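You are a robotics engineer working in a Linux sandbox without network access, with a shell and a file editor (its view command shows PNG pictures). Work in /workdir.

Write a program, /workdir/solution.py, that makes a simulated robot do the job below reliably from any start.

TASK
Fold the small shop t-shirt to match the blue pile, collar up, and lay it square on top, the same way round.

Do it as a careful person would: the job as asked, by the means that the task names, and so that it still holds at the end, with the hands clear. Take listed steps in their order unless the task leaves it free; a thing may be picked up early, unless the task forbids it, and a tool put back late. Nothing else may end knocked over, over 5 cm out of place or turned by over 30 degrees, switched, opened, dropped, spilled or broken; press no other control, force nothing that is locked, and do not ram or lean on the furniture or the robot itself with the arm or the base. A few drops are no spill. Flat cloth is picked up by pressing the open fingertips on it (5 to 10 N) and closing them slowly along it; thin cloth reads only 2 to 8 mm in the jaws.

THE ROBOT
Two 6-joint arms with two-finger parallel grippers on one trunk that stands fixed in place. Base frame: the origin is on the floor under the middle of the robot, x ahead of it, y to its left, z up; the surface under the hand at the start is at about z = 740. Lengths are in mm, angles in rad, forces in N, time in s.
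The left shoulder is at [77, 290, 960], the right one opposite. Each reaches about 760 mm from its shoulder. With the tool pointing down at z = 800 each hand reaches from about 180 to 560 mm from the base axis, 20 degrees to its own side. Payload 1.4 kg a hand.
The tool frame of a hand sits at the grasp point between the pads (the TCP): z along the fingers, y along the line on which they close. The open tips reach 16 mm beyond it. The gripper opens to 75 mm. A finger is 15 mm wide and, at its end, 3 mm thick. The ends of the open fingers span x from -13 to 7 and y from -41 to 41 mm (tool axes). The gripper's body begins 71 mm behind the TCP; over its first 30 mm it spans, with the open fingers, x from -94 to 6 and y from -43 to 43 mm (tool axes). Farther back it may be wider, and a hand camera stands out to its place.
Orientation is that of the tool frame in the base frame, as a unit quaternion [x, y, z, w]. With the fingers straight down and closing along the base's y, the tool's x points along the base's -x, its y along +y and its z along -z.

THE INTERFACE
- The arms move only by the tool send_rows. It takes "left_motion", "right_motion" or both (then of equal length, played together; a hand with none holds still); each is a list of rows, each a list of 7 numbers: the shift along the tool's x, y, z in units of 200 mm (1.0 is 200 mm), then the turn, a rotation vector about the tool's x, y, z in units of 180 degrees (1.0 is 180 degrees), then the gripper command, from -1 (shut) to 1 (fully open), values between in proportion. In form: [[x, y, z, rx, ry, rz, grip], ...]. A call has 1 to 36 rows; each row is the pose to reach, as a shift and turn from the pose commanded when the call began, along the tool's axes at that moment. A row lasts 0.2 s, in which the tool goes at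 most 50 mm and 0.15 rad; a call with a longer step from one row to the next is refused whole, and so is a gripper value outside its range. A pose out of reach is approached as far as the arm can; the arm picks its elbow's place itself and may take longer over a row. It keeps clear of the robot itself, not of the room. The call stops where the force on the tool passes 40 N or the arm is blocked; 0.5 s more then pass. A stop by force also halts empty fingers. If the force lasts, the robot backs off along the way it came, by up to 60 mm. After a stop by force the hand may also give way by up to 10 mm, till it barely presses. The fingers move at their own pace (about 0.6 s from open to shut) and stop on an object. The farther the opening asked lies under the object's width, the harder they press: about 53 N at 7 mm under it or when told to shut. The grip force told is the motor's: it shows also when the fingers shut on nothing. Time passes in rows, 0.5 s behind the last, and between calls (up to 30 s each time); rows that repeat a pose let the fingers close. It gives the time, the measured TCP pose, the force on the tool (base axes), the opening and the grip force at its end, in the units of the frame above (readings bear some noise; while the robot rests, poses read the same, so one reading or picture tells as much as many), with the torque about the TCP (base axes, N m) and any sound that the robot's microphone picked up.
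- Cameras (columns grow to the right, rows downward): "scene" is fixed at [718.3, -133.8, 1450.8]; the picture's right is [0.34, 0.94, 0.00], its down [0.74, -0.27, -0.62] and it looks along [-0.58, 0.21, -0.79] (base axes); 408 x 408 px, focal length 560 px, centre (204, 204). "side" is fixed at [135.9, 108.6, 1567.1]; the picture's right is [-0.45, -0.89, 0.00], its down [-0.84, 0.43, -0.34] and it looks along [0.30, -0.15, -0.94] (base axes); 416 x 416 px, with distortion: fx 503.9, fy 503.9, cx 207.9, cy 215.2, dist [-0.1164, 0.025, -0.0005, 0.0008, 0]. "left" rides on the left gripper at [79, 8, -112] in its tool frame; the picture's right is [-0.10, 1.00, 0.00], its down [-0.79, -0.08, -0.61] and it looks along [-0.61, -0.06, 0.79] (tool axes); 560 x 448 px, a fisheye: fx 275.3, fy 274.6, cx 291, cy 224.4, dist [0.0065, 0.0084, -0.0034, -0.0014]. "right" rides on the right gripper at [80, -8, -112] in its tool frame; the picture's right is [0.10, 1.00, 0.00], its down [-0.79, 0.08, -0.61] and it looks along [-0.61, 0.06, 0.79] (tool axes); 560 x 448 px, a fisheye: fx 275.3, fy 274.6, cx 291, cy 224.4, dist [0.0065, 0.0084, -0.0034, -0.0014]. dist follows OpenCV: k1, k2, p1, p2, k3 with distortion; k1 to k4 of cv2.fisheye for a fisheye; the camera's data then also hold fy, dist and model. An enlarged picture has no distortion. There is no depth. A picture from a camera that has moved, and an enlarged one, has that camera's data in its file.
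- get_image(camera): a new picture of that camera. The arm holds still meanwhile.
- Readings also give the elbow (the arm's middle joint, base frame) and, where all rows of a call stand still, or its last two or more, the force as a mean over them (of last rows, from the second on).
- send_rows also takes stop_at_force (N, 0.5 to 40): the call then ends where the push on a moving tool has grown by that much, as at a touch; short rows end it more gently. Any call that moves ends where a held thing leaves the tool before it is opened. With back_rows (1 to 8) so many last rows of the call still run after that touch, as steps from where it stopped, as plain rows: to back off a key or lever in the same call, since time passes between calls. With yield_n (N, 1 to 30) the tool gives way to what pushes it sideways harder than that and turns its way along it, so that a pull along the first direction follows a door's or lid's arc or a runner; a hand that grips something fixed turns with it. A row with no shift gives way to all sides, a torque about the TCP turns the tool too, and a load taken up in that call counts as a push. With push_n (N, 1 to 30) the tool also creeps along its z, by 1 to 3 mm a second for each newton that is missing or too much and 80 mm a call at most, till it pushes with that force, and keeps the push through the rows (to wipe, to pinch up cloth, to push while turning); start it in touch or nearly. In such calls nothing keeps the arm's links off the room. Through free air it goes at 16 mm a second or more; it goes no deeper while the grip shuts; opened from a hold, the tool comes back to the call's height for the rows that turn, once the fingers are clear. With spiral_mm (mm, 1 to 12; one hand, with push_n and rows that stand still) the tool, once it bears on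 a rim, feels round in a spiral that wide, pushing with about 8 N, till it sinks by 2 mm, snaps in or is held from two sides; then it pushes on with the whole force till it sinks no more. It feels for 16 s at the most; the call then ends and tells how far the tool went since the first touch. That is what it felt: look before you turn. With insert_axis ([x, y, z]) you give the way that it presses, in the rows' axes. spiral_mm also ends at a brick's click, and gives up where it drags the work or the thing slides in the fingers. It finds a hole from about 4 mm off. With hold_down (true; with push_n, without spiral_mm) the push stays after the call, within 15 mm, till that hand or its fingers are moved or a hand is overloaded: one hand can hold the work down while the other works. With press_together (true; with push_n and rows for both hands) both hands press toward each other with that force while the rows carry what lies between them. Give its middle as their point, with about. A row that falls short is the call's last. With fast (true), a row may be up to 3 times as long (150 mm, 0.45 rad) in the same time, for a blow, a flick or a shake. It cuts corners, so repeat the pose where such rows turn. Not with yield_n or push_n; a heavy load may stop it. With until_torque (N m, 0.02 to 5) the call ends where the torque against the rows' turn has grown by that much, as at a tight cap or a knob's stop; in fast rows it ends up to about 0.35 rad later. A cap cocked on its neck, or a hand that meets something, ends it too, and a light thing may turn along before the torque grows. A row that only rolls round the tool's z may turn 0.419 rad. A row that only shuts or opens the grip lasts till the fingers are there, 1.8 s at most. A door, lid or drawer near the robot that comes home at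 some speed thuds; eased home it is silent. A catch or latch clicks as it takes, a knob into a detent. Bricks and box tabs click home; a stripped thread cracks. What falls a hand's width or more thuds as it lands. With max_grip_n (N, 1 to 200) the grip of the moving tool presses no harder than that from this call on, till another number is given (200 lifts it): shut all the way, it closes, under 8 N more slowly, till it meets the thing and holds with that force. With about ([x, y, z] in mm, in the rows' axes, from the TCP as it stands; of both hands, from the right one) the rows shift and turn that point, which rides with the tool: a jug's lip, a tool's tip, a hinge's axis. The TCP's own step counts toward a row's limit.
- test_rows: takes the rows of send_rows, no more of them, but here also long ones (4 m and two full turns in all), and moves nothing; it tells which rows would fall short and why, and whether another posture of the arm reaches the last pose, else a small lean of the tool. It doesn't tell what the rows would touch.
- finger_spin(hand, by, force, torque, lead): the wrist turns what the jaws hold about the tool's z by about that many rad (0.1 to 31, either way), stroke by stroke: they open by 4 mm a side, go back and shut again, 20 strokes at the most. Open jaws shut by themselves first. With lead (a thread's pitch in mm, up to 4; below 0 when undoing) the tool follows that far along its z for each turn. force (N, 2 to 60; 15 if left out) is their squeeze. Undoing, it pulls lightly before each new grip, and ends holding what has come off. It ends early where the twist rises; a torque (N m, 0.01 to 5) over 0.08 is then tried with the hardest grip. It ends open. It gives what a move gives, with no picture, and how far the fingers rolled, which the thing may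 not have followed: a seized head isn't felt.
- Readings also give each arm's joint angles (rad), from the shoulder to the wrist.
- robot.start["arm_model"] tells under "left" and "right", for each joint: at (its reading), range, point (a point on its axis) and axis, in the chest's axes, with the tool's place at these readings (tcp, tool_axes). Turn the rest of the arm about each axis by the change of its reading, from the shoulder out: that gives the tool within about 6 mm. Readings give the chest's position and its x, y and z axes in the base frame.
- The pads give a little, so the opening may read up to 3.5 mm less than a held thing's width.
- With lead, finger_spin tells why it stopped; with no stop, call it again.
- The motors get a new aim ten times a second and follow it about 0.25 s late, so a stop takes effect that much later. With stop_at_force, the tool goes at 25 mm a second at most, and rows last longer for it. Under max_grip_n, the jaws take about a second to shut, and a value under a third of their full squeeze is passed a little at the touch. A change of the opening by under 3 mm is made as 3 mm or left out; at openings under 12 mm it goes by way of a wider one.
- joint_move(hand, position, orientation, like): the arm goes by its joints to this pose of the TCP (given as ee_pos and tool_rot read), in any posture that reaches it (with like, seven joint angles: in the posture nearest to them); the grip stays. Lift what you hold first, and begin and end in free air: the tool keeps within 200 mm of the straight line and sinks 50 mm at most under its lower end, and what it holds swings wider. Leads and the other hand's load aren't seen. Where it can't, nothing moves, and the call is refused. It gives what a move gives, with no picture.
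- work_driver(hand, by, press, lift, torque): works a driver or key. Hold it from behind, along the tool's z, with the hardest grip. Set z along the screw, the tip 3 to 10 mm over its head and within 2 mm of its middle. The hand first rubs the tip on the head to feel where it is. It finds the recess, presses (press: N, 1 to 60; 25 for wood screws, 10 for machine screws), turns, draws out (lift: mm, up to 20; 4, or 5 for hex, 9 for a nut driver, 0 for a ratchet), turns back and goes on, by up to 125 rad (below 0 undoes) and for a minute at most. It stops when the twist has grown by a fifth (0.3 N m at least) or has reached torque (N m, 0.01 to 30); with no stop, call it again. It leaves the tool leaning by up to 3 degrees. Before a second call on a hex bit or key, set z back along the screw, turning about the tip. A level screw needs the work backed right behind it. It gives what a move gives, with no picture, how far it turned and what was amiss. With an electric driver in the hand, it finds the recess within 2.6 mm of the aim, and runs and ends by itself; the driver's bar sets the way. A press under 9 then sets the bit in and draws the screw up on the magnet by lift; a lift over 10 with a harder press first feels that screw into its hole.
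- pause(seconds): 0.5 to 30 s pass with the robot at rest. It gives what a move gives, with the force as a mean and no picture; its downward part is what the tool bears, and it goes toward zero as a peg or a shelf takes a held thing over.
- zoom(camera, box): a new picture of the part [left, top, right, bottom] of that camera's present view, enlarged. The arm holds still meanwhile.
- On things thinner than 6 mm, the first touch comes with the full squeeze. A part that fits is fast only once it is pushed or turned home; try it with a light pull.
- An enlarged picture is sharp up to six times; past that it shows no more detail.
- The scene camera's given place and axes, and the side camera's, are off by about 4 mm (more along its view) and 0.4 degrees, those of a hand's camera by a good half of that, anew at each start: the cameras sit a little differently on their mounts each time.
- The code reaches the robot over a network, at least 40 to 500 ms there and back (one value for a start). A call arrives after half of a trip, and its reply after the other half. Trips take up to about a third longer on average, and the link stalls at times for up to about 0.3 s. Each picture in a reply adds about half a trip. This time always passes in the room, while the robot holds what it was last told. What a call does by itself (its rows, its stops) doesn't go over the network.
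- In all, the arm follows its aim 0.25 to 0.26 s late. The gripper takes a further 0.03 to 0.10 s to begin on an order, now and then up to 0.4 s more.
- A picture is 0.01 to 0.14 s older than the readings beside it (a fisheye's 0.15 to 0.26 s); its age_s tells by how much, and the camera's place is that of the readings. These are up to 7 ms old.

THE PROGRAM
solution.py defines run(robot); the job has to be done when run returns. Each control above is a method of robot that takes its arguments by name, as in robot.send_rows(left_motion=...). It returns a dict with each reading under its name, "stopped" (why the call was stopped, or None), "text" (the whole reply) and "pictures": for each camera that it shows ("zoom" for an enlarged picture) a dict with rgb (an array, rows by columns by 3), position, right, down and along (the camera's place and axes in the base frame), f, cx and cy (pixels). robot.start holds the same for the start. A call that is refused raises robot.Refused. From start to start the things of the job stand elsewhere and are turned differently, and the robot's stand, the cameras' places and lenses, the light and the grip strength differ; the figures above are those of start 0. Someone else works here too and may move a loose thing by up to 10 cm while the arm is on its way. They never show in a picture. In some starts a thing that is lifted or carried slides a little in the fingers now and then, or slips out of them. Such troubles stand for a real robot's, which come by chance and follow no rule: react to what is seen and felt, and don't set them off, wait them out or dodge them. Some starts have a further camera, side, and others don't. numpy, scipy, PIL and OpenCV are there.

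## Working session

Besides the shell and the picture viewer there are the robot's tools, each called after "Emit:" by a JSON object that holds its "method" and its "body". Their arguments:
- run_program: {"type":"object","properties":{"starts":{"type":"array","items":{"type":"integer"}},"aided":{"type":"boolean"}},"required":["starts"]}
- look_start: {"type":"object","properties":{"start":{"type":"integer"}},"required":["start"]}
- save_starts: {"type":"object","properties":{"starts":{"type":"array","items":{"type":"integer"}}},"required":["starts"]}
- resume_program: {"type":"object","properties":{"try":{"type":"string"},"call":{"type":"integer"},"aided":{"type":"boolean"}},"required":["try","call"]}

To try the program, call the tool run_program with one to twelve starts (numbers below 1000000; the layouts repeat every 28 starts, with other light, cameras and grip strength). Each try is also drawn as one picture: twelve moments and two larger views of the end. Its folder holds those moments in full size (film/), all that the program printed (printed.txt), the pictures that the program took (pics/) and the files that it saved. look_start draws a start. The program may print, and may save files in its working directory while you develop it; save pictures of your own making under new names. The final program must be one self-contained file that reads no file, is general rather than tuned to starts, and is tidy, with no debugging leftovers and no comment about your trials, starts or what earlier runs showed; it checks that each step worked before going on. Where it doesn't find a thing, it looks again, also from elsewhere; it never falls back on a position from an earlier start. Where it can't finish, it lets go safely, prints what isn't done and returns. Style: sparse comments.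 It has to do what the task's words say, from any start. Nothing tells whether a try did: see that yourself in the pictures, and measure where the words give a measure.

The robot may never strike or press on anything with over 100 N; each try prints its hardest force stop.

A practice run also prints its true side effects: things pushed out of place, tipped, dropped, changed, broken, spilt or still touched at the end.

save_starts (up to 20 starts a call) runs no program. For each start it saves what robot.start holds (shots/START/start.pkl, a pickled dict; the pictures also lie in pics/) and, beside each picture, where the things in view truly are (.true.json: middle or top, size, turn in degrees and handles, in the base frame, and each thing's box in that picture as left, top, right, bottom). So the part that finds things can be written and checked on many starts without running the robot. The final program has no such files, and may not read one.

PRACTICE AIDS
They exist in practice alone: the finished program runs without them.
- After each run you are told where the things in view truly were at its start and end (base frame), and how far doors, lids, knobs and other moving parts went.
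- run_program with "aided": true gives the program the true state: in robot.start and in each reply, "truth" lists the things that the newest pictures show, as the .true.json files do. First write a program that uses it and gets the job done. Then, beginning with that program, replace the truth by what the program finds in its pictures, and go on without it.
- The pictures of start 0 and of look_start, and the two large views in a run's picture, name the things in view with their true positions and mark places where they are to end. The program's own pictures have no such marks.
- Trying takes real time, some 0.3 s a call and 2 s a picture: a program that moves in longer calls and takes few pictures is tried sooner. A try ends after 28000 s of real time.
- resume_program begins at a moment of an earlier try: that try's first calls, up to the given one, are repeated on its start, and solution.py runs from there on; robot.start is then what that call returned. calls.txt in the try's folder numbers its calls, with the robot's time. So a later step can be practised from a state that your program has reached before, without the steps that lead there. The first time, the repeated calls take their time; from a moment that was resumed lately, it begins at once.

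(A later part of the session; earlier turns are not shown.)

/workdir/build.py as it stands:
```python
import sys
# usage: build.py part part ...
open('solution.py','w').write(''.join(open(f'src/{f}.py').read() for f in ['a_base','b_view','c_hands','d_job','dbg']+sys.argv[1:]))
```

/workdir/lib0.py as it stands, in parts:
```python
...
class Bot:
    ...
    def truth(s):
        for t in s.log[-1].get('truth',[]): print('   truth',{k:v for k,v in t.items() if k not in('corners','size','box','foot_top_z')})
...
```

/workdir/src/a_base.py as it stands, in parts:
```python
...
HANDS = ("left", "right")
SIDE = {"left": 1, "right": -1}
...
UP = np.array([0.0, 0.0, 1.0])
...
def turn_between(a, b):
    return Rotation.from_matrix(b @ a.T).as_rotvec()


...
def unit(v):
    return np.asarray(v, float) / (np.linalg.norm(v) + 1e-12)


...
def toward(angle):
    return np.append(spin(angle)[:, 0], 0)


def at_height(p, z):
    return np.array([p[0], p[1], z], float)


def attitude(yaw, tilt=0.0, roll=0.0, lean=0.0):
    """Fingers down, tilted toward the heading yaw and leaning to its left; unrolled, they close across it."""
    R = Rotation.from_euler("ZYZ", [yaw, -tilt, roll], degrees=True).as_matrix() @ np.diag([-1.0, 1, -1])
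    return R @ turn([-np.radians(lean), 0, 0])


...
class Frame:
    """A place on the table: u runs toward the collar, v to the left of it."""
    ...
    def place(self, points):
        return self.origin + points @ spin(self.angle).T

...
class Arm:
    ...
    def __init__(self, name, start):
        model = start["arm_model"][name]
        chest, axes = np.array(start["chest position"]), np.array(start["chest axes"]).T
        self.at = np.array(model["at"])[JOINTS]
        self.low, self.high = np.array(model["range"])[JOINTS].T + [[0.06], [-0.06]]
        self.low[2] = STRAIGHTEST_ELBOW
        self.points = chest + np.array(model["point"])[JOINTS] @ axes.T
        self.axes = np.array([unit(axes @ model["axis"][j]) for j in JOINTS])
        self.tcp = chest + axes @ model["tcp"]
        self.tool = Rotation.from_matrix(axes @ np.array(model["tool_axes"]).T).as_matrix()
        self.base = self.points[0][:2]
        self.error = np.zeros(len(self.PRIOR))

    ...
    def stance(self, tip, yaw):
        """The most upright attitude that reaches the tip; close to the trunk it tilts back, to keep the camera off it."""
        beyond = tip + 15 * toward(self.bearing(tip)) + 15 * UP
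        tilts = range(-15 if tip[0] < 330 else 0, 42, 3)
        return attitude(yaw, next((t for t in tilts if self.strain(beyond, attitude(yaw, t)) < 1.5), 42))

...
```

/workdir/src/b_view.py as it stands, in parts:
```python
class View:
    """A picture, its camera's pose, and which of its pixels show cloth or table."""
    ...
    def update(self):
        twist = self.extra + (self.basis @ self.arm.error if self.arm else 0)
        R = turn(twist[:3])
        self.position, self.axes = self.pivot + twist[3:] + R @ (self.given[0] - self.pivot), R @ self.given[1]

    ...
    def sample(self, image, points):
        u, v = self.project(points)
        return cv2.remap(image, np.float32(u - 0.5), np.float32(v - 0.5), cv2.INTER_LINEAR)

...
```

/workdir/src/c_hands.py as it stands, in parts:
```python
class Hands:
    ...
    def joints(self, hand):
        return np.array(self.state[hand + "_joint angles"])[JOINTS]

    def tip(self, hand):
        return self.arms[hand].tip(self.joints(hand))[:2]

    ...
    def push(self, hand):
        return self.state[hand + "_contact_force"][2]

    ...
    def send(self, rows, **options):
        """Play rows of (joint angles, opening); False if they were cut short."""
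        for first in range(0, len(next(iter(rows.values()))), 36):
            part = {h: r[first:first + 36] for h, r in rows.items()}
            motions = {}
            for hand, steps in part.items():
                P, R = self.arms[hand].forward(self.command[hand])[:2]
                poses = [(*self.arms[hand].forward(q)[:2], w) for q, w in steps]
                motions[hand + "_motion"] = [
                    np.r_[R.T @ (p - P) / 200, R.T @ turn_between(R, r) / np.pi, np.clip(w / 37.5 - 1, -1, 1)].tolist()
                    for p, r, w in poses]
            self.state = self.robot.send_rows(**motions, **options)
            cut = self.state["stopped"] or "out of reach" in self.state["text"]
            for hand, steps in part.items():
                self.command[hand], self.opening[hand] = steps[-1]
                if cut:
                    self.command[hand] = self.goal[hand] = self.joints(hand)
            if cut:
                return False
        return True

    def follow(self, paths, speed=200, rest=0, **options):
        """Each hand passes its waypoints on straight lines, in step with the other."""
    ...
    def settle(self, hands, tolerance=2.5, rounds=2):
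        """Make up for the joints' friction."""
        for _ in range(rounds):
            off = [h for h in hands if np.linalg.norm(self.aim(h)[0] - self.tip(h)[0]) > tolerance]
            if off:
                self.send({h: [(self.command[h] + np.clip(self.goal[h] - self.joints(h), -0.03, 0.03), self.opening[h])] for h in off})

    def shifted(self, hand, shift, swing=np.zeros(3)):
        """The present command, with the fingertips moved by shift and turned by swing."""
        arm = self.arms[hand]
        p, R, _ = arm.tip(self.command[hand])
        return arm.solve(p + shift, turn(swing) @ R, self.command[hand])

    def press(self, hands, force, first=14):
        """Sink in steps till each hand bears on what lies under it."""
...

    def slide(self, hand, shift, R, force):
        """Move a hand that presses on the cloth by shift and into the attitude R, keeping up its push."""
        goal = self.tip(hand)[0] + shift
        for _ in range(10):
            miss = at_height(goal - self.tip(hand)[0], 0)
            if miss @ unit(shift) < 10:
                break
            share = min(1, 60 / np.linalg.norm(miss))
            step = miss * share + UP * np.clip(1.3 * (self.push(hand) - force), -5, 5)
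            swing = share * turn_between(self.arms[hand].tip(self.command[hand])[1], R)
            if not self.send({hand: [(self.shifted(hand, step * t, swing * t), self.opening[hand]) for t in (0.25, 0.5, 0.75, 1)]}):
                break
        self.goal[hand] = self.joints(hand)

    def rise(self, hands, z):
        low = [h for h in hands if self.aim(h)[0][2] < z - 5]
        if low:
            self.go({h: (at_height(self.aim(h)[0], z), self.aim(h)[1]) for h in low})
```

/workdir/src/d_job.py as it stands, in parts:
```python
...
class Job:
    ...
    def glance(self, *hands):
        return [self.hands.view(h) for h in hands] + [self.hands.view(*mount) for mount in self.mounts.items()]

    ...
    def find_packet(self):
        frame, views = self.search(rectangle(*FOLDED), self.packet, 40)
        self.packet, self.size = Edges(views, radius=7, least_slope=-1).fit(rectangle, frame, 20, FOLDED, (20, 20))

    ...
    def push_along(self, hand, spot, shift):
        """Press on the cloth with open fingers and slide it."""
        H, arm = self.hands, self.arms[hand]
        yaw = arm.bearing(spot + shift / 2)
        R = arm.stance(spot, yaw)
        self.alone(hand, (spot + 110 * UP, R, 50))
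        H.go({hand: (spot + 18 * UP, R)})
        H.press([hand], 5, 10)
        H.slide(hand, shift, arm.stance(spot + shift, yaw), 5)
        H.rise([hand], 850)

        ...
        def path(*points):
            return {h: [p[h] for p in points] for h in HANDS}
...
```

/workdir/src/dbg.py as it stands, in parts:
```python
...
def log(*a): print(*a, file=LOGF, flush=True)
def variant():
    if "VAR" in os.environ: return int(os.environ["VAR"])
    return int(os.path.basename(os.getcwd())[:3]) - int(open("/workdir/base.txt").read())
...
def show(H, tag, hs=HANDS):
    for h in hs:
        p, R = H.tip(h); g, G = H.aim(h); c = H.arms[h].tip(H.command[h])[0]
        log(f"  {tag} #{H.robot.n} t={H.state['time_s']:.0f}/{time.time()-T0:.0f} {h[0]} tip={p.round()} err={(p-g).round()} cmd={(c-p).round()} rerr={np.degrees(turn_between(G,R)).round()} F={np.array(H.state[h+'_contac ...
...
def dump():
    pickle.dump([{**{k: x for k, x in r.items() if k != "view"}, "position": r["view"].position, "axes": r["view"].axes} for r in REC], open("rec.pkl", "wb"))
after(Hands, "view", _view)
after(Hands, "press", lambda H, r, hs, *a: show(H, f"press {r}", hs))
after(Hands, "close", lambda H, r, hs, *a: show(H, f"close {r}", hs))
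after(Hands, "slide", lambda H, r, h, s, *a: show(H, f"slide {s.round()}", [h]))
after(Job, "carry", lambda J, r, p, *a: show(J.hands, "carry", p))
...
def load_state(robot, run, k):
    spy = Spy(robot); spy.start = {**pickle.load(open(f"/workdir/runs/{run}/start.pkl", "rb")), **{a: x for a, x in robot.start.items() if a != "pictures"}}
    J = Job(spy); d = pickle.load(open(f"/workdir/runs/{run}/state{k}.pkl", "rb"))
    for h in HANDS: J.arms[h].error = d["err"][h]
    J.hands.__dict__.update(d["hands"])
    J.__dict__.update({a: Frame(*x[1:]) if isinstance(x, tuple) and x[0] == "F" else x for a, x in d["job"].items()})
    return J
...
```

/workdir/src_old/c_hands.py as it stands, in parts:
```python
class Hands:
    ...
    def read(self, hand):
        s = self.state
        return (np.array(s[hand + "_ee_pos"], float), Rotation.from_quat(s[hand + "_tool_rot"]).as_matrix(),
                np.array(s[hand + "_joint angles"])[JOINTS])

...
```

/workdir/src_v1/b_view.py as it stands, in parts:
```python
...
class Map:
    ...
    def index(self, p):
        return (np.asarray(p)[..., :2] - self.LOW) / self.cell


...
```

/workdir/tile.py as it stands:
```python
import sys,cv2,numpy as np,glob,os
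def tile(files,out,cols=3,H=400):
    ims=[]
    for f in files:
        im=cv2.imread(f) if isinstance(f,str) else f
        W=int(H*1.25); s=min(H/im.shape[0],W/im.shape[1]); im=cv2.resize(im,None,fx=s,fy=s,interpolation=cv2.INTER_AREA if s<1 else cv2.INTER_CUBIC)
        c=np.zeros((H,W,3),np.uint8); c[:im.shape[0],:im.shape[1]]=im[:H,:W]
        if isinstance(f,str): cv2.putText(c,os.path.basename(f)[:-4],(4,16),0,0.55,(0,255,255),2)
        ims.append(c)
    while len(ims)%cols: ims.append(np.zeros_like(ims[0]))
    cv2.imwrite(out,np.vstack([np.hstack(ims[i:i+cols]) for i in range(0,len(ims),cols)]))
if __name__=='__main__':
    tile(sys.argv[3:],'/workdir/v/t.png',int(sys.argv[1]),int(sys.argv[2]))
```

```bash
cd /workdir && cat > ov.py <<'EOF'
import pickle,sys,glob,os
exec(open('/workdir/src/a_base.py').read()+open('/workdir/src/b_view.py').read())
from tile import tile
np.set_printoptions(precision=1,suppress=True,linewidth=170)
def load(r):
    p=dict(r['picture'])
    if p['rgb'].ndim<3: p['rgb']=cv2.imdecode(p['rgb'],1)
    v=View(p); v.position,v.axes=r['position'],r['axes']; return v
def rec(d): return pickle.load(open(sorted(glob.glob(f'/workdir/runs/{d}'))[-1]+'/rec.pkl','rb'))
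def label(im,t): cv2.putText(im,t,(4,14),0,.45,(0,0,0),3); cv2.putText(im,t,(4,14),0,.45,(255,255,255),1); return im
def orth(vs,F,z,box,res,grid=50):
    """Mosaic of views on plane z in frame F; box=(u0,u1,v0,v1), u up."""
    U,V=np.meshgrid(np.arange(box[1],box[0],-res),np.arange(box[3],box[2],-res),indexing='ij')
    P=np.dstack([F.place(np.dstack([U,V])),np.full(U.shape,z)]); out=np.zeros(U.shape+(3,),np.uint8); best=np.zeros(U.shape)
    for v in vs:
        s=P-v.position; w=s[...,2]**2/(s**2).sum(2)**2*v.picture['f']**2
        ok=v.sample(np.float32(v.blue|v.wood|v.pale),P)>.3
        im=v.sample(v.picture['rgb'],P); w=w*(ok+.01)*(im.sum(2)>0)
        g=np.median(v.picture['rgb'][v.blue>0],0) if v.blue.any() else np.array([60,90,130])
        im=np.uint8(np.clip(im*(np.array([65,100,150])/g),0,255))
        out[w>best]=im[w>best]; best=np.maximum(w,best)
    out=out[:,:,::-1].copy()
    if grid:
      for x in range(-1000,1000,grid):
        for y in range(-1000,1000,grid): cv2.circle(out,(int((box[3]-y)/res),int((box[1]-x)/res)),1,(0,255,255) if y else (0,0,255),-1)
    return out
def sheet(ims,c,out='/workdir/v/t.png'):
    H=max(i.shape[0] for i in ims); W=max(i.shape[1] for i in ims)
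    ims=[cv2.copyMakeBorder(i,0,H-i.shape[0],0,W-i.shape[1]+2,cv2.BORDER_CONSTANT) for i in ims]
    while len(ims)%c: ims.append(ims[0]*0)
    cv2.imwrite(out,np.vstack([np.hstack(ims[i:i+c]) for i in range(0,len(ims),c)]))
def raw(r,H):
    im=load(r).picture['rgb'][:,:,::-1]; s=H/im.shape[0]; return cv2.resize(im,None,fx=s,fy=s,interpolation=cv2.INTER_AREA)
def state(d,k):
    j=pickle.load(open(sorted(glob.glob(f'/workdir/runs/{d}'))[-1]+f'/state{k}.pkl','rb'))['job']
    return {a:Frame(*x[1:]) if isinstance(x,tuple) and x[0]=='F' else x for a,x in j.items()}
if __name__=='__main__':
    # ov.py cols H RUN:i,j ... (raw pictures, 1-based)
    ims=[]
    for a in sys.argv[3:]:
        d,ks=a.split(':'); R=rec(d)
        for k in ks.split(','):
            r=R[int(k)-1 if int(k)>0 else int(k)]; ims.append(label(raw(r,int(sys.argv[2])),f"{d[-8:]} {k} s{r['tag']} {r['cam']}"))
    sheet(ims,int(sys.argv[1]))
EOF
python3 ov.py 5 270 033_start375:14,15,21,23,25,27,31,35,37,43,45,48,49,50,51,52,53 033_start368:-1,-3 033_start369:-2
```

```text
(no output)
```

View /workdir/v/t.png

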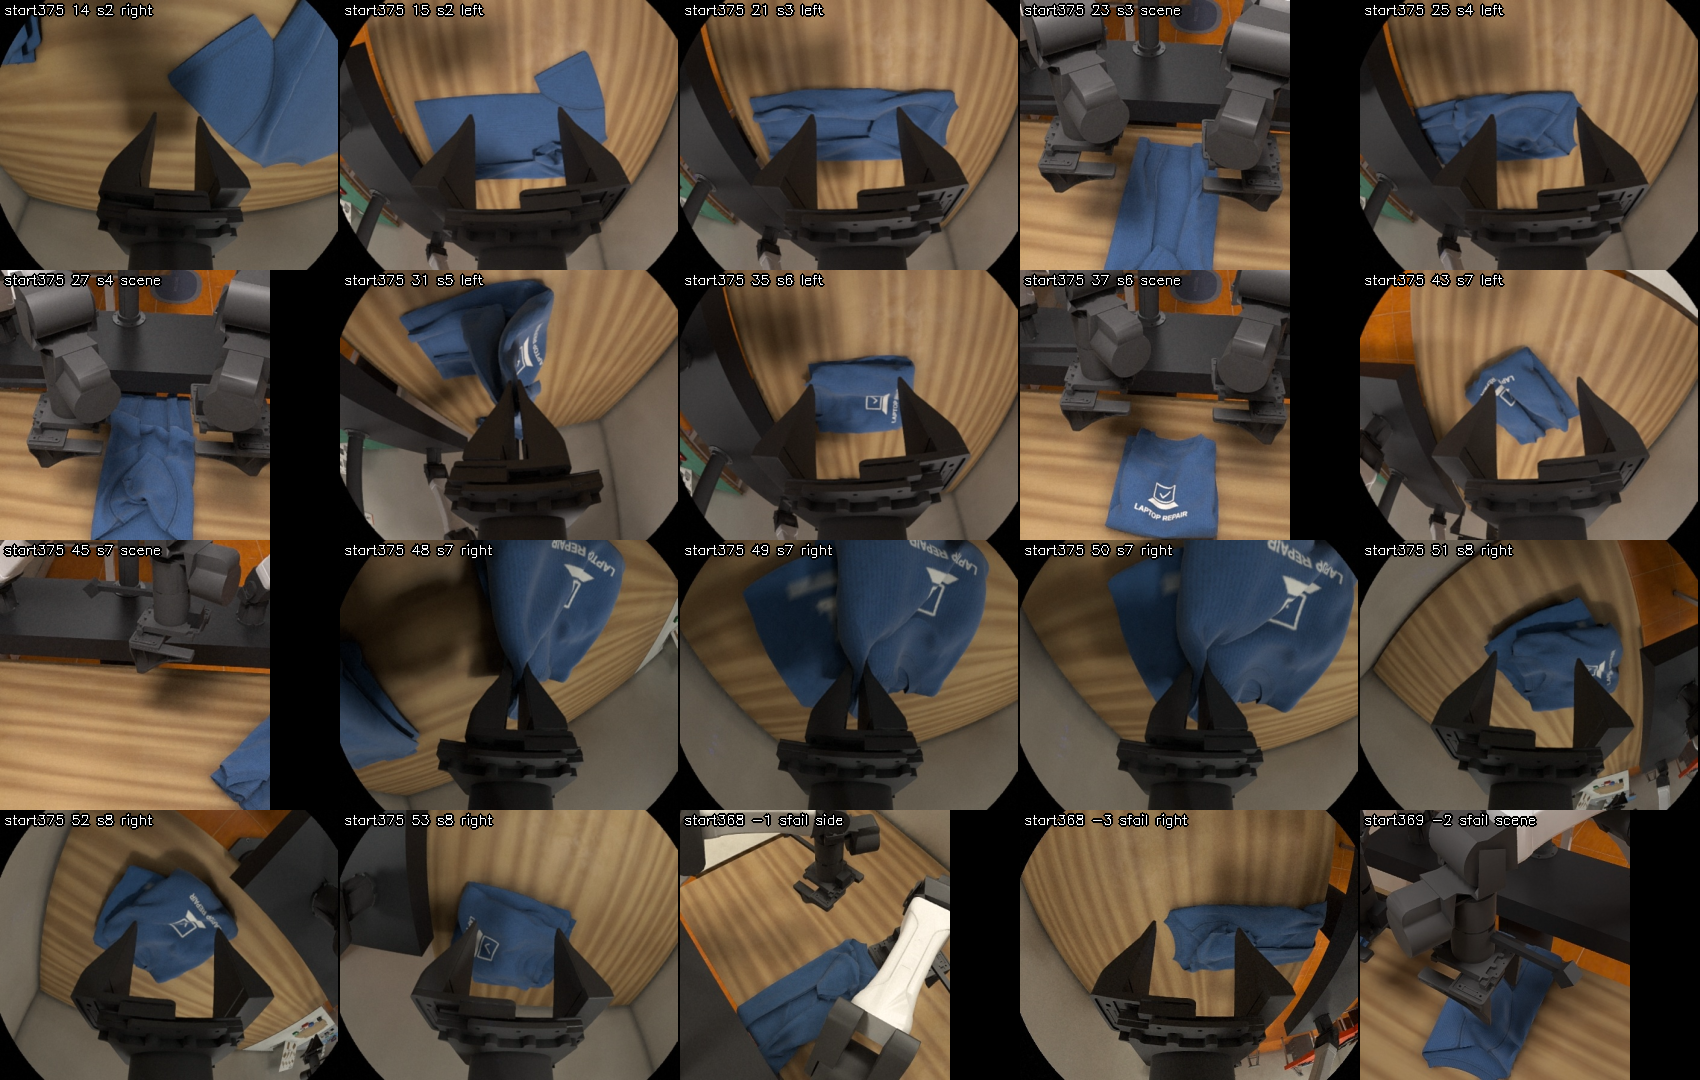

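```bash
cd /workdir && for f in src/e14.py src/e15.py; do echo "#### $f"; cat $f; done; head -8 src/e5.py src/e6.py src/e7.py src/e8.py src/e9.py | cut -c1-170; python3 tile.py 5 250 $(for r in 025 026 027 028 029 030; do ls runs/${r}_start253/*side.jpg | tail -2; done) $(for r in 012 013 014 015 016 017 018 019; do ls runs/${r}_start253/*side.jpg | tail -1; done); for r in 012 013 014 015 016 017 018 019 025 026 027 028 029 030; do echo $r $(ls runs/${r}_start253/*side.jpg | tail -1); done
```

```text
#### src/e14.py

def e(a): return Frame((0, 0), a)(1, 0, 0)
def run(robot):
    H, S = resumed(robot, "009_start253"); var = variant(); log("variant", var)
    h = "left"
    lift, L, rho, phi, s0 = [(60, 110, 85, 45, 220), (130, 95, 55, 45, 170)][var]
    c = np.array([355, -8, CLOTH]); th = 90
    p, R = scoop2(H, h, np.array([355, 112, CLOTH]), -e(th), att(0, 0, -30), depth=12, force=4)
    def mv(pts, speed=120):
        H.follow({h: pts}, speed, rest=1); show(H, "moved", [h])
    c = c + s0 * e(th)
    mv([(p + 30 * UP, R), (c + L * e(th) + lift * UP, att(0, 0, -20))])
    snap(H, "left", "side", "scene")
    icr = c + rho * e(th - phi - 90)
    for k in range(4):
        pts = []
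        for a in np.arange(1, 4) * 15 + 45 * k:
            c = icr + rho * e(th - a - phi + 90)
            pts.append((c + L * e(th - a) + lift * UP, att(-a * 150 / 180, 0, -20 * np.cos(np.radians(a)) ** 2)))
        mv(pts); snap(H, f"turn{a}", "side", "scene")
    p, R = pts[-1]
    d = e(-100)
    mv([(p + 30 * d, R), (at_height(p + (35 + lift * 0.25) * d, 765), R)])
    p = at_height(p + (35 + lift * 0.25) * d, 765)
    mv([(p, R, 30), (p + 35 * d, R, 30), (p + 40 * d + 100 * UP, R, 30)])
    park(H, [h]); snap(H, "end", "side", "scene")
#### src/e15.py

def e(a): return Frame((0, 0), a)(1, 0, 0)
def run(robot):
    H, S = resumed(robot, "009_start253"); var = variant(); log("variant", var)
    h = "left"; arm = H.arms[h]
    c = np.array([355, -8, CLOTH]); g = np.array([440, -98, CLOTH]); th = heading(g - c); L = np.linalg.norm(g - c)
    rho, phi = 70, 40
    b = arm.bearing(g)
    def pose(p, a):
        tilt = np.clip((arm.distance(p) - 440) / 5.5, 0, 40); bb = arm.bearing(p)
        return attitude(bb, tilt, 0) @ turn([0, 0, -np.radians(np.clip(b + a - bb, -110, 110))])
    W = [20, 40][var]
    R = pose(g, 0)
    H.follow({h: [(g + 100 * UP, R, W), (g + 22 * UP, R, W)]}); H.settle([h], rounds=1); show(H, "hover", [h])
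    H.press([h], 6, 10); show(H, "pressed", [h]); snap(H, "pressed", h)
    if var == 1: close(H, [h]); show(H, "closed", [h]); snap(H, "closed", h)
    icr = c + rho * e(th + phi + 90)
    dz = H.arms[h].tip(H.command[h])[0][2] - CLOTH
    H.goal[h] = H.command[h]
    for k in range(4):
        pts = []
        for a in np.arange(1, 4) * 15 + 45 * k:
            p = icr + rho * e(th + a + phi - 90) + L * e(th + a)
            pts.append((p + [dz, 22][var] * UP, pose(p, a)))
        H.follow({h: pts}, 100, **[dict(push_n=5), {}][var]); show(H, "moved", [h]); snap(H, f"turn{a}", "side", "scene")
    p, R = pts[-1]
    if var == 1: H.go({h: (p - 12 * UP, R)}); H.go({h: (p - 12 * UP, R, 36)}, rest=2)
    H.go({h: (p + 110 * UP, R)})
    park(H, [h]); snap(H, "end", "side", "scene")
==> src/e5.py <==

def run(robot):
    H, S = resumed(robot, "009_start253"); A = S.angle
    R = {h: attitude(A - 90 * SIDE[h], 22) for h in HANDS}
    for h in HANDS: log(h, [H.arms[h].reaches(S(u, 78 * SIDE[h], z), R[h]) for u, z in ((12, 742), (40, 1020), (200, 950), (340, 760))])
    H.go({h: (S(40, 150 * SIDE[h], 880), R[h], 36) for h in HANDS}, 240)
    pinch2(H, {h: (S(16, 78 * SIDE[h]), R[h]) for h in HANDS})
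    def both(pts, speed=120):

==> src/e6.py <==

def run(robot):
    H, S = resumed(robot, "009_start253"); A = S.angle
    log(robot.start["text"])
    for h in HANDS: H.opening[h] = 0
    def att(h, fwd): return turn(np.radians(fwd) * np.array([0, -1, 0])) @ attitude(A - 90 * SIDE[h], 22)
    def both(pts, speed=120):
        H.follow({h: [(S(u, v * SIDE[h] - 8, TABLE + z), att(h, f), w) for u, v, z, f, w in pts] for h in HANDS}, speed, rest=1); show(H, "moved")

==> src/e7.py <==

def run(robot):
    H, S = resumed(robot, "009_start253"); h = "right"
    a = np.array([485, 70, CLOTH]); R = attitude(0, 25)
    R = turn([np.radians(10), 0, 0]) @ R
    log(H.arms[h].reaches(a, R))
    H.go({"left": (np.array([300, 330, 900]), attitude(-50, 30), 75)}, 240)
    pinch2(H, {h: (a, R)}, opening=50, via=90)

==> src/e8.py <==

def run(robot):
    H, S = resumed(robot, "009_start253"); h = "right"; arm = H.arms[h]
    P = Frame((424, -450), 20)
    for sg in (1, -1):
        log(sg, arm.inverse(*arm.aim_for(np.array([380, -25, 760.]), attitude(0, 40, 90 * sg))), arm.inverse(*arm.aim_for(P(-100, 0, 800), attitude(20, 40, -90 * sg))))
    sg = min((1, -1), key=lambda sg: abs(arm.inverse(*arm.aim_for(np.array([380, -25, 760.]), attitude(0, 40, 90 * sg)))[0][5]))
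    R = attitude(0, 40, 90 * sg); W = 44

==> src/e9.py <==

def run(robot):
    H, S = resumed(robot, "009_start253"); h = "right"; var = variant(); log("variant", var)
    P = Frame((424, -450), 20); Y = np.array([0, 1., 0])
    def mv(pts, speed=120):
        H.follow({h: [(np.array(p[0], float), *p[1:]) for p in pts]}, speed, rest=1); show(H, "moved", [h])
    def end():
        H.go({h: (P(-40, 0, 940), attitude(20, 0), 75)}, 200, rest=1)
012 runs/012_start253/s19_end_side.jpg
013 runs/013_start253/s22_end_side.jpg
014
015 runs/015_start253/s17_end_side.jpg
016 runs/016_start253/s09_end_side.jpg
017 runs/017_start253/s14_end_side.jpg
018 runs/018_start253/s12_more_side.jpg
019 runs/019_start253/s09_end_side.jpg
025 runs/025_start253/s13_end_side.jpg
026 runs/026_start253/s13_end_side.jpg
027 runs/027_start253/s10_end_side.jpg
028 runs/028_start253/s11_end_side.jpg
029 runs/029_start253/s12_end_side.jpg
030 runs/030_start253/s12_end_side.jpgls: cannot access 'runs/014_start253/*side.jpg': No such file or directory
ls: cannot access 'runs/014_start253/*side.jpg': No such file or directory
```

View /workdir/v/t.png

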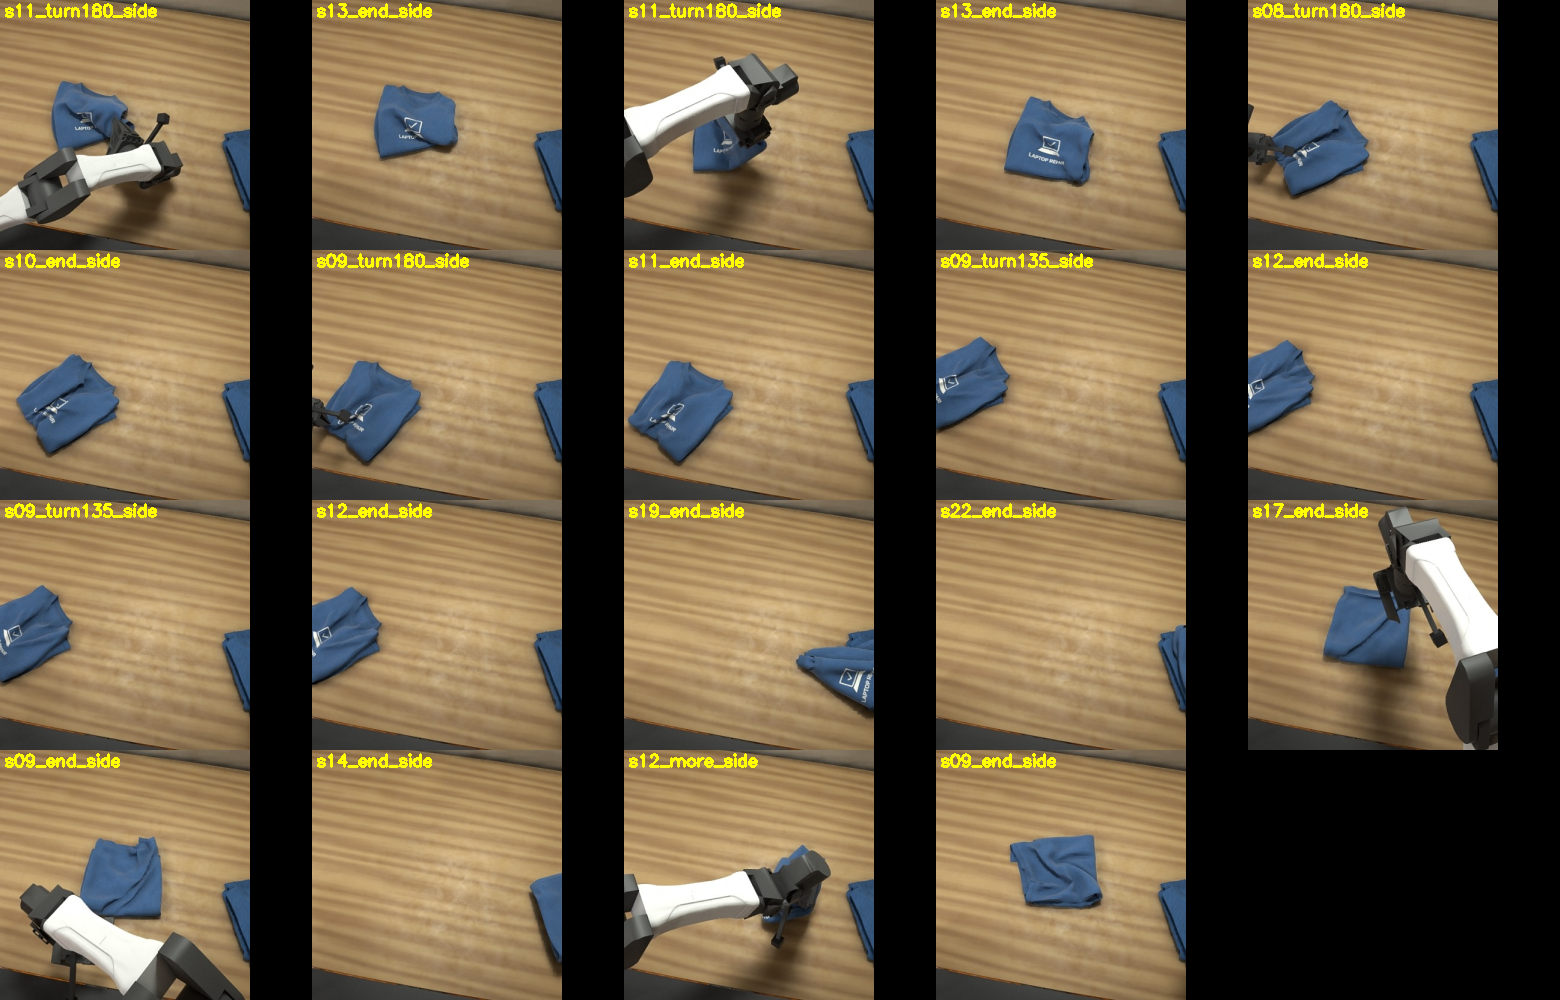

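```bash
cd /workdir && for f in e5 e6 e7 e9; do echo "#### $f"; tail -n +4 src/$f.py | cut -c1-200; done; for r in 010 011 012 013 014 015 016 017 018 019 020; do echo $r $(head -1 runs/${r}_start253/calls.txt | cut -c1-60) $(ls runs/${r}_start253/*.jpg | xargs -n1 basename | cut -d_ -f2 | uniq | tr '\n' ' '); done
```

```text
#### e5
    R = {h: attitude(A - 90 * SIDE[h], 22) for h in HANDS}
    for h in HANDS: log(h, [H.arms[h].reaches(S(u, 78 * SIDE[h], z), R[h]) for u, z in ((12, 742), (40, 1020), (200, 950), (340, 760))])
    H.go({h: (S(40, 150 * SIDE[h], 880), R[h], 36) for h in HANDS}, 240)
    pinch2(H, {h: (S(16, 78 * SIDE[h]), R[h]) for h in HANDS})
    def both(pts, speed=120):
        H.follow({h: [(S(u, 78 * SIDE[h], TABLE + z), R[h]) for u, z in pts] for h in HANDS}, speed, rest=1); show(H, "moved")
    both([(20, 60), (20, 160), (20, 270)])
    snap(H, "up", "side", "scene", *HANDS)
    both([(90, 255), (160, 220), (220, 170)])
    snap(H, "over", "side", "scene", *HANDS)
    both([(280, 110), (320, 50)])
    snap(H, "down", "side", "scene", *HANDS)
#### e6
    log(robot.start["text"])
    for h in HANDS: H.opening[h] = 0
    def att(h, fwd): return turn(np.radians(fwd) * np.array([0, -1, 0])) @ attitude(A - 90 * SIDE[h], 22)
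    def both(pts, speed=120):
        H.follow({h: [(S(u, v * SIDE[h] - 8, TABLE + z), att(h, f), w) for u, v, z, f, w in pts] for h in HANDS}, speed, rest=1); show(H, "moved")
    both([(300, 80, 100, 10, 0), (335, 80, 50, 15, 0), (340, 80, 25, 15, 0)])
    snap(H, "down", "side", *HANDS)
    both([(340, 80, 25, 15, 40), (365, 80, 30, 20, 40), (365, 100, 100, 25, 40)])
    snap(H, "open", "side", *HANDS)
    park(H)
    snap(H, "packet", "side", "scene", *HANDS)
#### e7
    a = np.array([485, 70, CLOTH]); R = attitude(0, 25)
    R = turn([np.radians(10), 0, 0]) @ R
    log(H.arms[h].reaches(a, R))
    H.go({"left": (np.array([300, 330, 900]), attitude(-50, 30), 75)}, 240)
    pinch2(H, {h: (a, R)}, opening=50, via=90)
    def mv(pts, speed=120):
        log([H.arms[h].reaches(np.array(p, float), r) for p, r in pts])
        H.follow({h: [(np.array(p, float), r) for p, r in pts]}, speed, rest=1); show(H, "moved", [h])
    mv([((485, 55, 800), R), ((480, 20, 860), R)])
    snap(H, "half", "side", "scene", "left")
    R2 = attitude(0, 25)
    mv([((470, -40, 930), R2), ((460, -100, 1020), R2)])
    snap(H, "hang", "side", "scene", "left", "right")
    P = Frame((424, -450), 20); R3 = attitude(20, 20)
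    mv([(P(0, 200, 1040), R3), (P(0, 112, 1040), R3), (P(0, 110, 1000), R3)])
    snap(H, "over", "side", "left", "right")
    mv([(P(0, 70, 970), R3), (P(0, 20, 925), R3)], 80)
    snap(H, "lay", "side", "left", "right")
    mv([(P(0, -40, 865), R3), (P(0, -80, 815), R3), (P(0, -90, 800), R3)], 80)
    snap(H, "laid", "side", "left", "right")
    H.follow({h: [(P(0, -90, 800), R3, 50), (P(0, -115, 805), R3, 50), (P(0, -125, 880), R3, 50)]}, 100)
    park(H)
    H.go({h: (P(-40, 0, 940), attitude(20, 0), 75)}, 200, rest=1)
    snap(H, "end", "side", "right")
#### e9
    P = Frame((424, -450), 20); Y = np.array([0, 1., 0])
    def mv(pts, speed=120):
        H.follow({h: [(np.array(p[0], float), *p[1:]) for p in pts]}, speed, rest=1); show(H, "moved", [h])
    def end():
        H.go({h: (P(-40, 0, 940), attitude(20, 0), 75)}, 200, rest=1)
        snap(H, "end", "side", "right")
    if var != 1: H.go({"left": (np.array([450, 330, 900]), attitude(-70, 60), 75)}, 240)
    if var == 0:
        p, R = scoop2(H, h, np.array([485, -137, CLOTH]), Y, att(0, 15, 30))
        mv([(p + 50 * UP, R), ((465, -170, 850), att(0, 15, 25))]); snap(H, "half", "side", "scene", "left")
        mv([((405, -260, 870), att(10, 15, 20)), (P(0, 100, 880), att(20, 15, 15))], 100); snap(H, "edge", "side", "left", h)
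        mv([(P(0, 0, 870), att(20, 15, 10))], 100); snap(H, "mid", "side", "left", h)
        R2 = att(20, 15, 5)
        mv([(P(0, -60, 830), R2), (P(0, -80, 800), R2)], 80); snap(H, "laid", "side", h)
        mv([(P(0, -80, 800), R2, 30), (P(0, -130, 800), att(20, 20, 0), 30), (P(0, -140, 880), att(20, 20, -10), 50)], 100)
        end()
    if var == 1:
        H.go({"right": (np.array([450, -400, 900]), attitude(60, 60), 75)}, 240)
        h = "left"
        p, R = scoop2(H, h, np.array([485, 86, CLOTH]), -Y, att(0, 15, -30))
        mv([(p + 40 * UP, R), ((485, 40, 835), att(0, 15, -10)), ((485, -30, 860), att(0, 20, 0))]); snap(H, "half", "side", "scene", "right")
        mv([((480, -100, 880), att(0, 35, -10))]); snap(H, "more", "side", "scene", "right")
        mv([((450, -180, 880), att(0, 40, -20))]); snap(H, "more", "side", "scene", "right")
        mv([((420, -220, 860), att(0, 40, -30))]); snap(H, "more", "side", "scene", "right")
    if var == 2:
        arm = H.arms[h]
        c = np.array([480, -25, CLOTH]); b = arm.bearing(c)
        mv([(c + 150 * UP, attitude(b, 0, -90), 75), (c + 30 * UP, attitude(b, 0, -90), 75)], 200)
        H.settle([h]); H.press([h], 5); show(H, "pressed", [h]); snap(H, "pressed", "left", h)
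        for k in range(2):
            t0, R0, _ = arm.tip(H.command[h]); rows = []; q = H.command[h]
            for a in np.linspace(0, np.pi / 2, 17)[1:]:
                q = arm.solve(t0, turn(UP * a) @ R0, q); rows.append((q, 75))
            H.send({h: rows}); H.goal[h] = q; show(H, "turned", [h])
            snap(H, "turned", "side", "scene", "left")
        H.go({h: (c + 120 * UP, H.tip(h)[1])}); park(H); snap(H, "end", "side", "scene")
010 1 1.6 s send_rows pressed closed pressed closed up over down
011 1 1.6 s send_rows down open packet
012 1 1.6 s send_rows pressed closed half hang over lay laid end
013 1 1.6 s send_rows hover down under closed half hang over lay laid end
014 1 1.6 s send_rows under closed
015 1 1.6 s send_rows under closed half more edge mid laid end
016 1 1.6 s send_rows pressed turned end
017 1 1.6 s send_rows under closed half edge mid laid end
018 1 1.6 s send_rows under closed half more
019 1 1.6 s send_rows pressed turned end
020 1 1.6 s send_rows under closed hang turned draped end
```

```bash
cd /workdir && ls runs/031_start253/film runs/017_start253/film | tr '\n' ' '; cat runs/031_start253/printed.txt | head; python3 - <<'EOF'
from ov import *
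R=rec('033_start375')
for i in (22,36,45,47,48,49,52):
    t=R[i]['truth']; print(i+1,t['pile1']['centre'],t['pile1']['yaw'],t['shirt']['top_z'],t['shirt']['centre'],t['shirt']['lies_open'])
ims=[]
P=Frame((424,-450),20)
for d,ks in (('031_start253',(13,14,15)),('017_start253',(-1,)),('015_start253',(-1,))):
    R=rec(d)
    for k in ks: ims.append(label(orth([load(R[k-1 if k>0 else k])],P,795,(-180,180,-180,180),.9),f'{d} {k}'))
R=rec('033_start375'); ims.append(orth([load(r) for r in R[50:53]],Frame((338,-439),-11),795,(-180,180,-180,180),.9))
sheet(ims,3)
EOF
```

```text
runs/017_start253/film: 00_121s.png 01_121s.png 02_130s.png 03_130s.png 04_139s.png 05_139s.png 06_142s.png 07_142s.png 08_150s.png 09_150s.png 10_155s.png 11_155s.png  runs/031_start253/film: 00_148s.png 01_156s.png 02_156s.png 03_173s.png 04_182s.png 05_193s.png 06_193s.png 07_203s.png 08_211s.png 09_223s.png 10_223s.png 11_233s.png 23 [338.0, -439.0, 771.0] -101.0 784.0 [445.0, 69.0, 748.0] 0.52
37 [338.0, -439.0, 771.0] -101.0 787.0 [388.0, 73.0, 756.0] 0.27
46 [338.0, -439.0, 771.0] -101.0 787.0 [398.0, 342.0, 756.0] 0.24
48 [338.0, -439.0, 771.0] -101.0 820.0 [308.0, -115.0, 764.0] 0.25
49 [352.0, -482.0, 771.0] -86.0 849.0 [312.0, -405.0, 793.0] 0.24
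50 [352.0, -482.0, 771.0] -86.0 829.0 [313.0, -432.0, 793.0] 0.24
53 [352.0, -482.0, 771.0] -86.0 820.0 [311.0, -434.0, 791.0] 0.26
```

View /workdir/v/t.png

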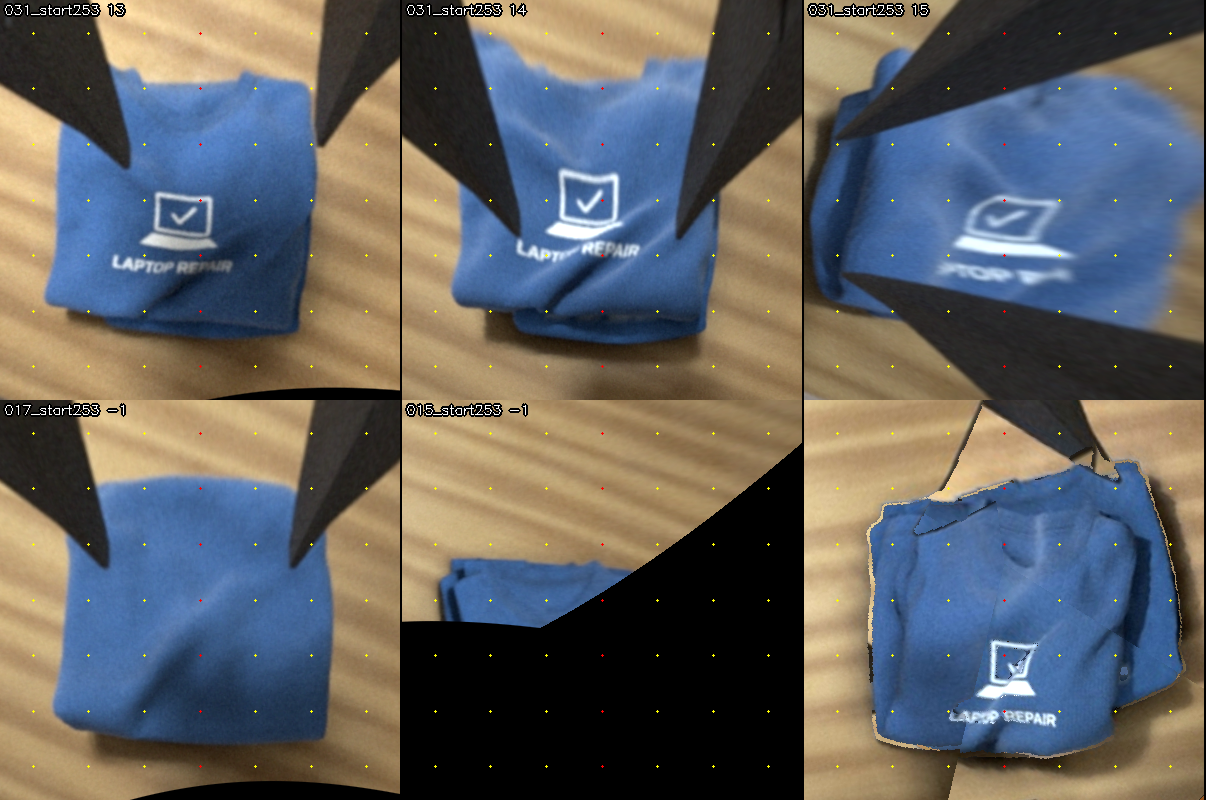

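```bash
cd /workdir && python3 - <<'EOF'
p='src/c_hands.py'; s=open(p).read()
i=s.index("    def slide(self"); j=s.index("    def rise(self")
s=s[:i]+'''    def slide(self, paths, force):
        """Lead hands that press on the cloth through their waypoints, against the friction, keeping up their push."""
        for points in zip(*[path + path[-1:] for path in paths.values()]):
            rows = {}
            for hand, (p, R) in zip(paths, points):
                miss = at_height(p - self.tip(hand)[0], 0)
                step = unit(miss) * min(np.linalg.norm(miss), 60) + UP * np.clip(1.3 * (self.push(hand) - force), -5, 5)
                swing = turn_between(self.arms[hand].tip(self.command[hand])[1], R)
                swing *= min(1, 0.45 / (np.linalg.norm(swing) + 1e-9))
                rows[hand] = [(self.shifted(hand, step * t, swing * t), self.opening[hand]) for t in (0.25, 0.5, 0.75, 1)]
            if not self.send(rows):
                break
        self.goal.update({h: self.joints(h) for h in paths})

'''+s[j:]
s=s.replace('''        for first in range(0, len(next(iter(rows.values()))), 36):
''','''        for first in range(0, len(next(iter(rows.values()))), 36):
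''')
open(p,'w').write(s)
p='src/d_job.py'; s=open(p).read()
s=s.replace("H.slide(hand, shift, arm.stance(spot + shift, yaw), 5)","way = np.linspace(spot, spot + shift, int(np.linalg.norm(shift) / 45) + 2)[1:]\n        H.slide({hand: [(p, arm.stance(p, yaw)) for p in way]}, 5)")
open(p,'w').write(s)
p='src/dbg.py'; s=open(p).read()
s=s.replace('''lambda H, r, h, s, *a: show(H, f"slide {s.round()}", [h]))''','''lambda H, r, p, *a: [show(H, f"slide to {p[h][-1][0][:2].round()}", [h]) for h in p])''')
s=s.replace('''"press {r}", hs))''','''"press {r}", hs))''')
open(p,'w').write(s)
EOF
cat > src/g1.py <<'EOF'

def run(robot):
    J = load_state(robot, "033_start375", 5); H = J.hands; var = variant(); log("variant", var)
    force, W, inset = [(4, 40, 35), (3, 0, 30), (4, 60, 50)][var]
    J.find_packet()
    for k in range(2):
        K = J.packet; by = 86; c = K(0, 0); shift = np.array([15, -10, 0.])
        a0 = 90 - by / 2
        d = np.abs(toward(a0 - K.angle)[:2]); r = min((J.size / 2 - inset) / d)
        def pose(h, t, z):
            a = a0 + by * t; p = at_height(c + shift * t + SIDE[h] * (r + 6 * min(1, 3 * t)) * toward(a), z)
            yaw = a + (180 + 30 if h == "left" else -30)
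            return p, attitude(yaw, 8)
        H.rise(HANDS, 850)
        H.follow({h: [(*pose(h, 0, 850), W), pose(h, 0, 768)] for h in HANDS}); H.settle(HANDS, rounds=1)
        H.press(HANDS, force, 12)
        H.slide({h: [pose(h, t, 745) for t in np.arange(1, 8) / 7] for h in HANDS}, force)
        J.glance(*HANDS)
        J.packet = Frame(c + shift, K.angle + by)
        J.find_packet(); log(H.robot.truth["shirt"])
    dump()
EOF
echo 34 > base.txt; python3 build.py g1; grep -n "^1[12][0-9] " runs/033_start375/calls.txt | sed -n 8,14p; grep -E "close|press|slide|refit|!!" runs/033_start368/log.txt | tail -9 | cut -c1-150;  grep -E "close|press|slide|refit|!!" runs/033_start369/log.txt | tail -6 | cut -c1-150
```

```text
117:117 189.7 s get_image
118:118 190.2 s get_image
119:119 193.3 s send_rows
120:120 195.8 s send_rows
121:121 198.6 s send_rows
122:122 198.9 s get_image
123:123 199.4 s get_image
  close True #96 t=125/512 l tip=[606. 216. 743.] err=[ 22.  -5. -17.] cmd=[-14.   4. -30.] rerr=[-1. -5.  1.] F=[-6.  0.  7.] w=2.4
  press True #113 t=147/589 r tip=[489.   1. 748.] err=[  7.   2. -12.] cmd=[ -7.  -2. -22.] rerr=[ 0. -1.  0.] F=[ 0. -1.  5.] w=50.1
  slide [-180.   -3.   -0.] #117 t=153/623 r tip=[303.  -4. 748.] err=[0. 0. 0.] cmd=[-34. -14. -14.] rerr=[0. 0. 0.] F=[7. 3. 8.] w=49.8
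  refit pic32 (420, 0) [498.  -1.] -> [-18.  -8.] -2.0
  refit pic34 (446, 0) [506.  -9.] -> [  4. -12.] 0.4
  press True #133 t=169/678 l tip=[514.  59. 746.] err=[  3.  -4. -13.] cmd=[ -1.  -3. -23.] rerr=[-0. -0.  0.] F=[-6.  3.  8.] w=62.1
  press True #133 t=169/678 r tip=[ 513. -101.  746.] err=[  4.   3. -14.] cmd=[ -5.  -4. -25.] rerr=[ 2. -1. -0.] F=[-3. -2.  8.] w=62.1
  close False #134 t=177/718 l tip=[513.  53. 746.] err=[  2. -10. -14.] cmd=[ -1.   3. -23.] rerr=[-2.  0.  0.] F=[-4.  3.  8.] w=6.3
  close False #134 t=177/718 r tip=[ 509. -102.  745.] err=[  0.   3. -15.] cmd=[ -2.  -4. -24.] rerr=[ 2.  1. -0.] F=[-4. -2.  9.] w=0.0
  refit pic28 (420, 0) [439.  86.] -> [ 6. -5.] -0.0
  refit pic30 (446, 0) [471.  83.] -> [ 1. -7.] 2.1
  press True #110 t=145/620 l tip=[464. 158. 746.] err=[  3.  -1. -14.] cmd=[ -8.  -1. -20.] rerr=[-0. -0.  1.] F=[-2.  3.  8.] w=60.9
  press True #110 t=145/620 r tip=[487.  -2. 742.] err=[  4.   5. -18.] cmd=[  1.   1. -19.] rerr=[ 2. -1.  1.] F=[-6. -3.  8.] w=60.9
  close False #111 t=153/651 l tip=[460. 152. 745.] err=[ -2.  -7. -15.] cmd=[ -4.   5. -20.] rerr=[-2.  1.  1.] F=[-2.  2.  7.] w=5.0
  close False #111 t=153/651 r tip=[483.  -1. 741.] err=[  1.   6. -19.] cmd=[  5.  -0. -18.] rerr=[2. 0. 1.] F=[-7. -4.  6.] w=0.0
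```

Emit:
{"method": "resume_program", "body": {"try": "033_start375", "call": 120, "aided": true}}

```text
start 375: the program ran to its end; ended at 266 s after 54 calls; force stops 0; side effects: none; picture: runs/034_start375/film.png
truly, at the start (base frame, mm): small shop t-shirt middle [453.0, 64.0, 742.0], its own corners (two of the hem, then the upper outer ends) [[181.0, -100.0, 742.0], [206.0, 264.0, 743.0], [598.0, 330.0, 743.0], [561.0, -218.0, 743.0]], the middle of its top edge [676.0, 49.0, 742.0], 100% lying open; folded blue t-shirt middle [338.0, -439.0, 771.0], turned -101.0 degrees; folded blue t-shirt middle [348.0, -442.0, 750.0], turned -103.0 degrees
truly, at the end (base frame, mm): small shop t-shirt middle [411.0, 66.0, 754.0], its own corners (two of the hem, then the upper outer ends) [[403.0, -44.0, 749.0], [316.0, -11.0, 751.0], [334.0, 80.0, 752.0], [454.0, 40.0, 755.0]], the middle of its top edge [364.0, -38.0, 748.0], 26% lying open; folded blue t-shirt middle [338.0, -439.0, 771.0], turned -101.0 degrees; folded blue t-shirt middle [348.0, -442.0, 750.0], turned -103.0 degrees
```

```bash
cd /workdir && cut -c1-170 runs/034_start375/log.txt; python3 ov.py 4 360 034_start375:3,7,11,12,15,19,17,18
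```

```text
variant 0
  search (378,72)@177.1 0.90
  packet pic4 (377,73)@176.4 [228.9 206.3]
  press True #13 t=214/557 l tip=[445. 137. 753.] err=[  7.  -1. -15.] cmd=[ -4.  -5. -13.] rerr=[-0. -1. -0.] F=[1. 2. 4.] w=39.7
  press True #13 t=214/557 r tip=[321.  12. 750.] err=[  4.   3. -18.] cmd=[ -5.  -3. -15.] rerr=[ 1. -1. -0.] F=[-0. -1.  5.] w=39.7
  slide to [328. 132.] #21 t=227/658 l tip=[328. 132. 743.] err=[0. 0. 0.] cmd=[-22.  -1.  -6.] rerr=[0. 0. 0.] F=[4. 3. 5.] w=39.4
  slide to [457.  -6.] #21 t=227/658 r tip=[460.  -7. 748.] err=[0. 0. 0.] cmd=[  3.  -0. -15.] rerr=[0. 0. 0.] F=[-5. -2.  4.] w=40.0
  search (402,60)@246.4 0.91
  packet pic12 (405,61)@248.6 [223.9 208.8]
{'name': 'small shop t-shirt', 'centre': [411.0, 66.0, 754.0], 'corners': [[282.0, -4.0, 744.0], [467.0, -81.0, 749.0], [542.0, 118.0, 748.0], [366.0, 199.0, 749.0]], 'to
  >> 32 ['left hand out of reach, approached as far as the arm can: row 15 (row 15: the arm would meet the other arm; short by 12.0 mm and 0.0 rad)']
  press False #40 t=252/703 l tip=[466. 127. 811.] err=[  1.  -1. -31.] cmd=[-1.  1. -5.] rerr=[-0. -0. -0.] F=[1. 2. 2.] w=39.2
  press False #40 t=252/703 r tip=[351.  -3. 803.] err=[ -0.   0. -31.] cmd=[ 0. -0.  1.] rerr=[-0. -0. -0.] F=[ 1. -2.  1.] w=39.4
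  >> 44 ['left hand out of reach, approached as far as the arm can: row 3 (row 3: the arm would meet the other arm; short by 7.0 mm and 0.087 rad)', 'right hand out of re
  slide to [360. 116.] #44 t=258/708 l tip=[413. 145. 778.] err=[0. 0. 0.] cmd=[0. 0. 0.] rerr=[0. 0. 0.] F=[ 5. -1. -0.] w=39.2
  slide to [481. -14.] #44 t=258/708 r tip=[416. -31. 781.] err=[0. 0. 0.] cmd=[0. 0. 0.] rerr=[0. 0. 0.] F=[-4. -5. -0.] w=39.4
  >> 49 ['right hand out of reach, approached as far as the arm can: row 1 (row 1: the arm would meet the other arm; short by 15.0 mm and 0.0 rad)']
  search (402,60)@338.6 0.84
  packet pic20 (406,61)@338.1 [211.2 223.7]
{'name': 'small shop t-shirt', 'centre': [411.0, 66.0, 754.0], 'corners': [[282.0, -4.0, 744.0], [467.0, -81.0, 749.0], [542.0, 118.0, 748.0], [366.0, 199.0, 749.0]], 'to
```

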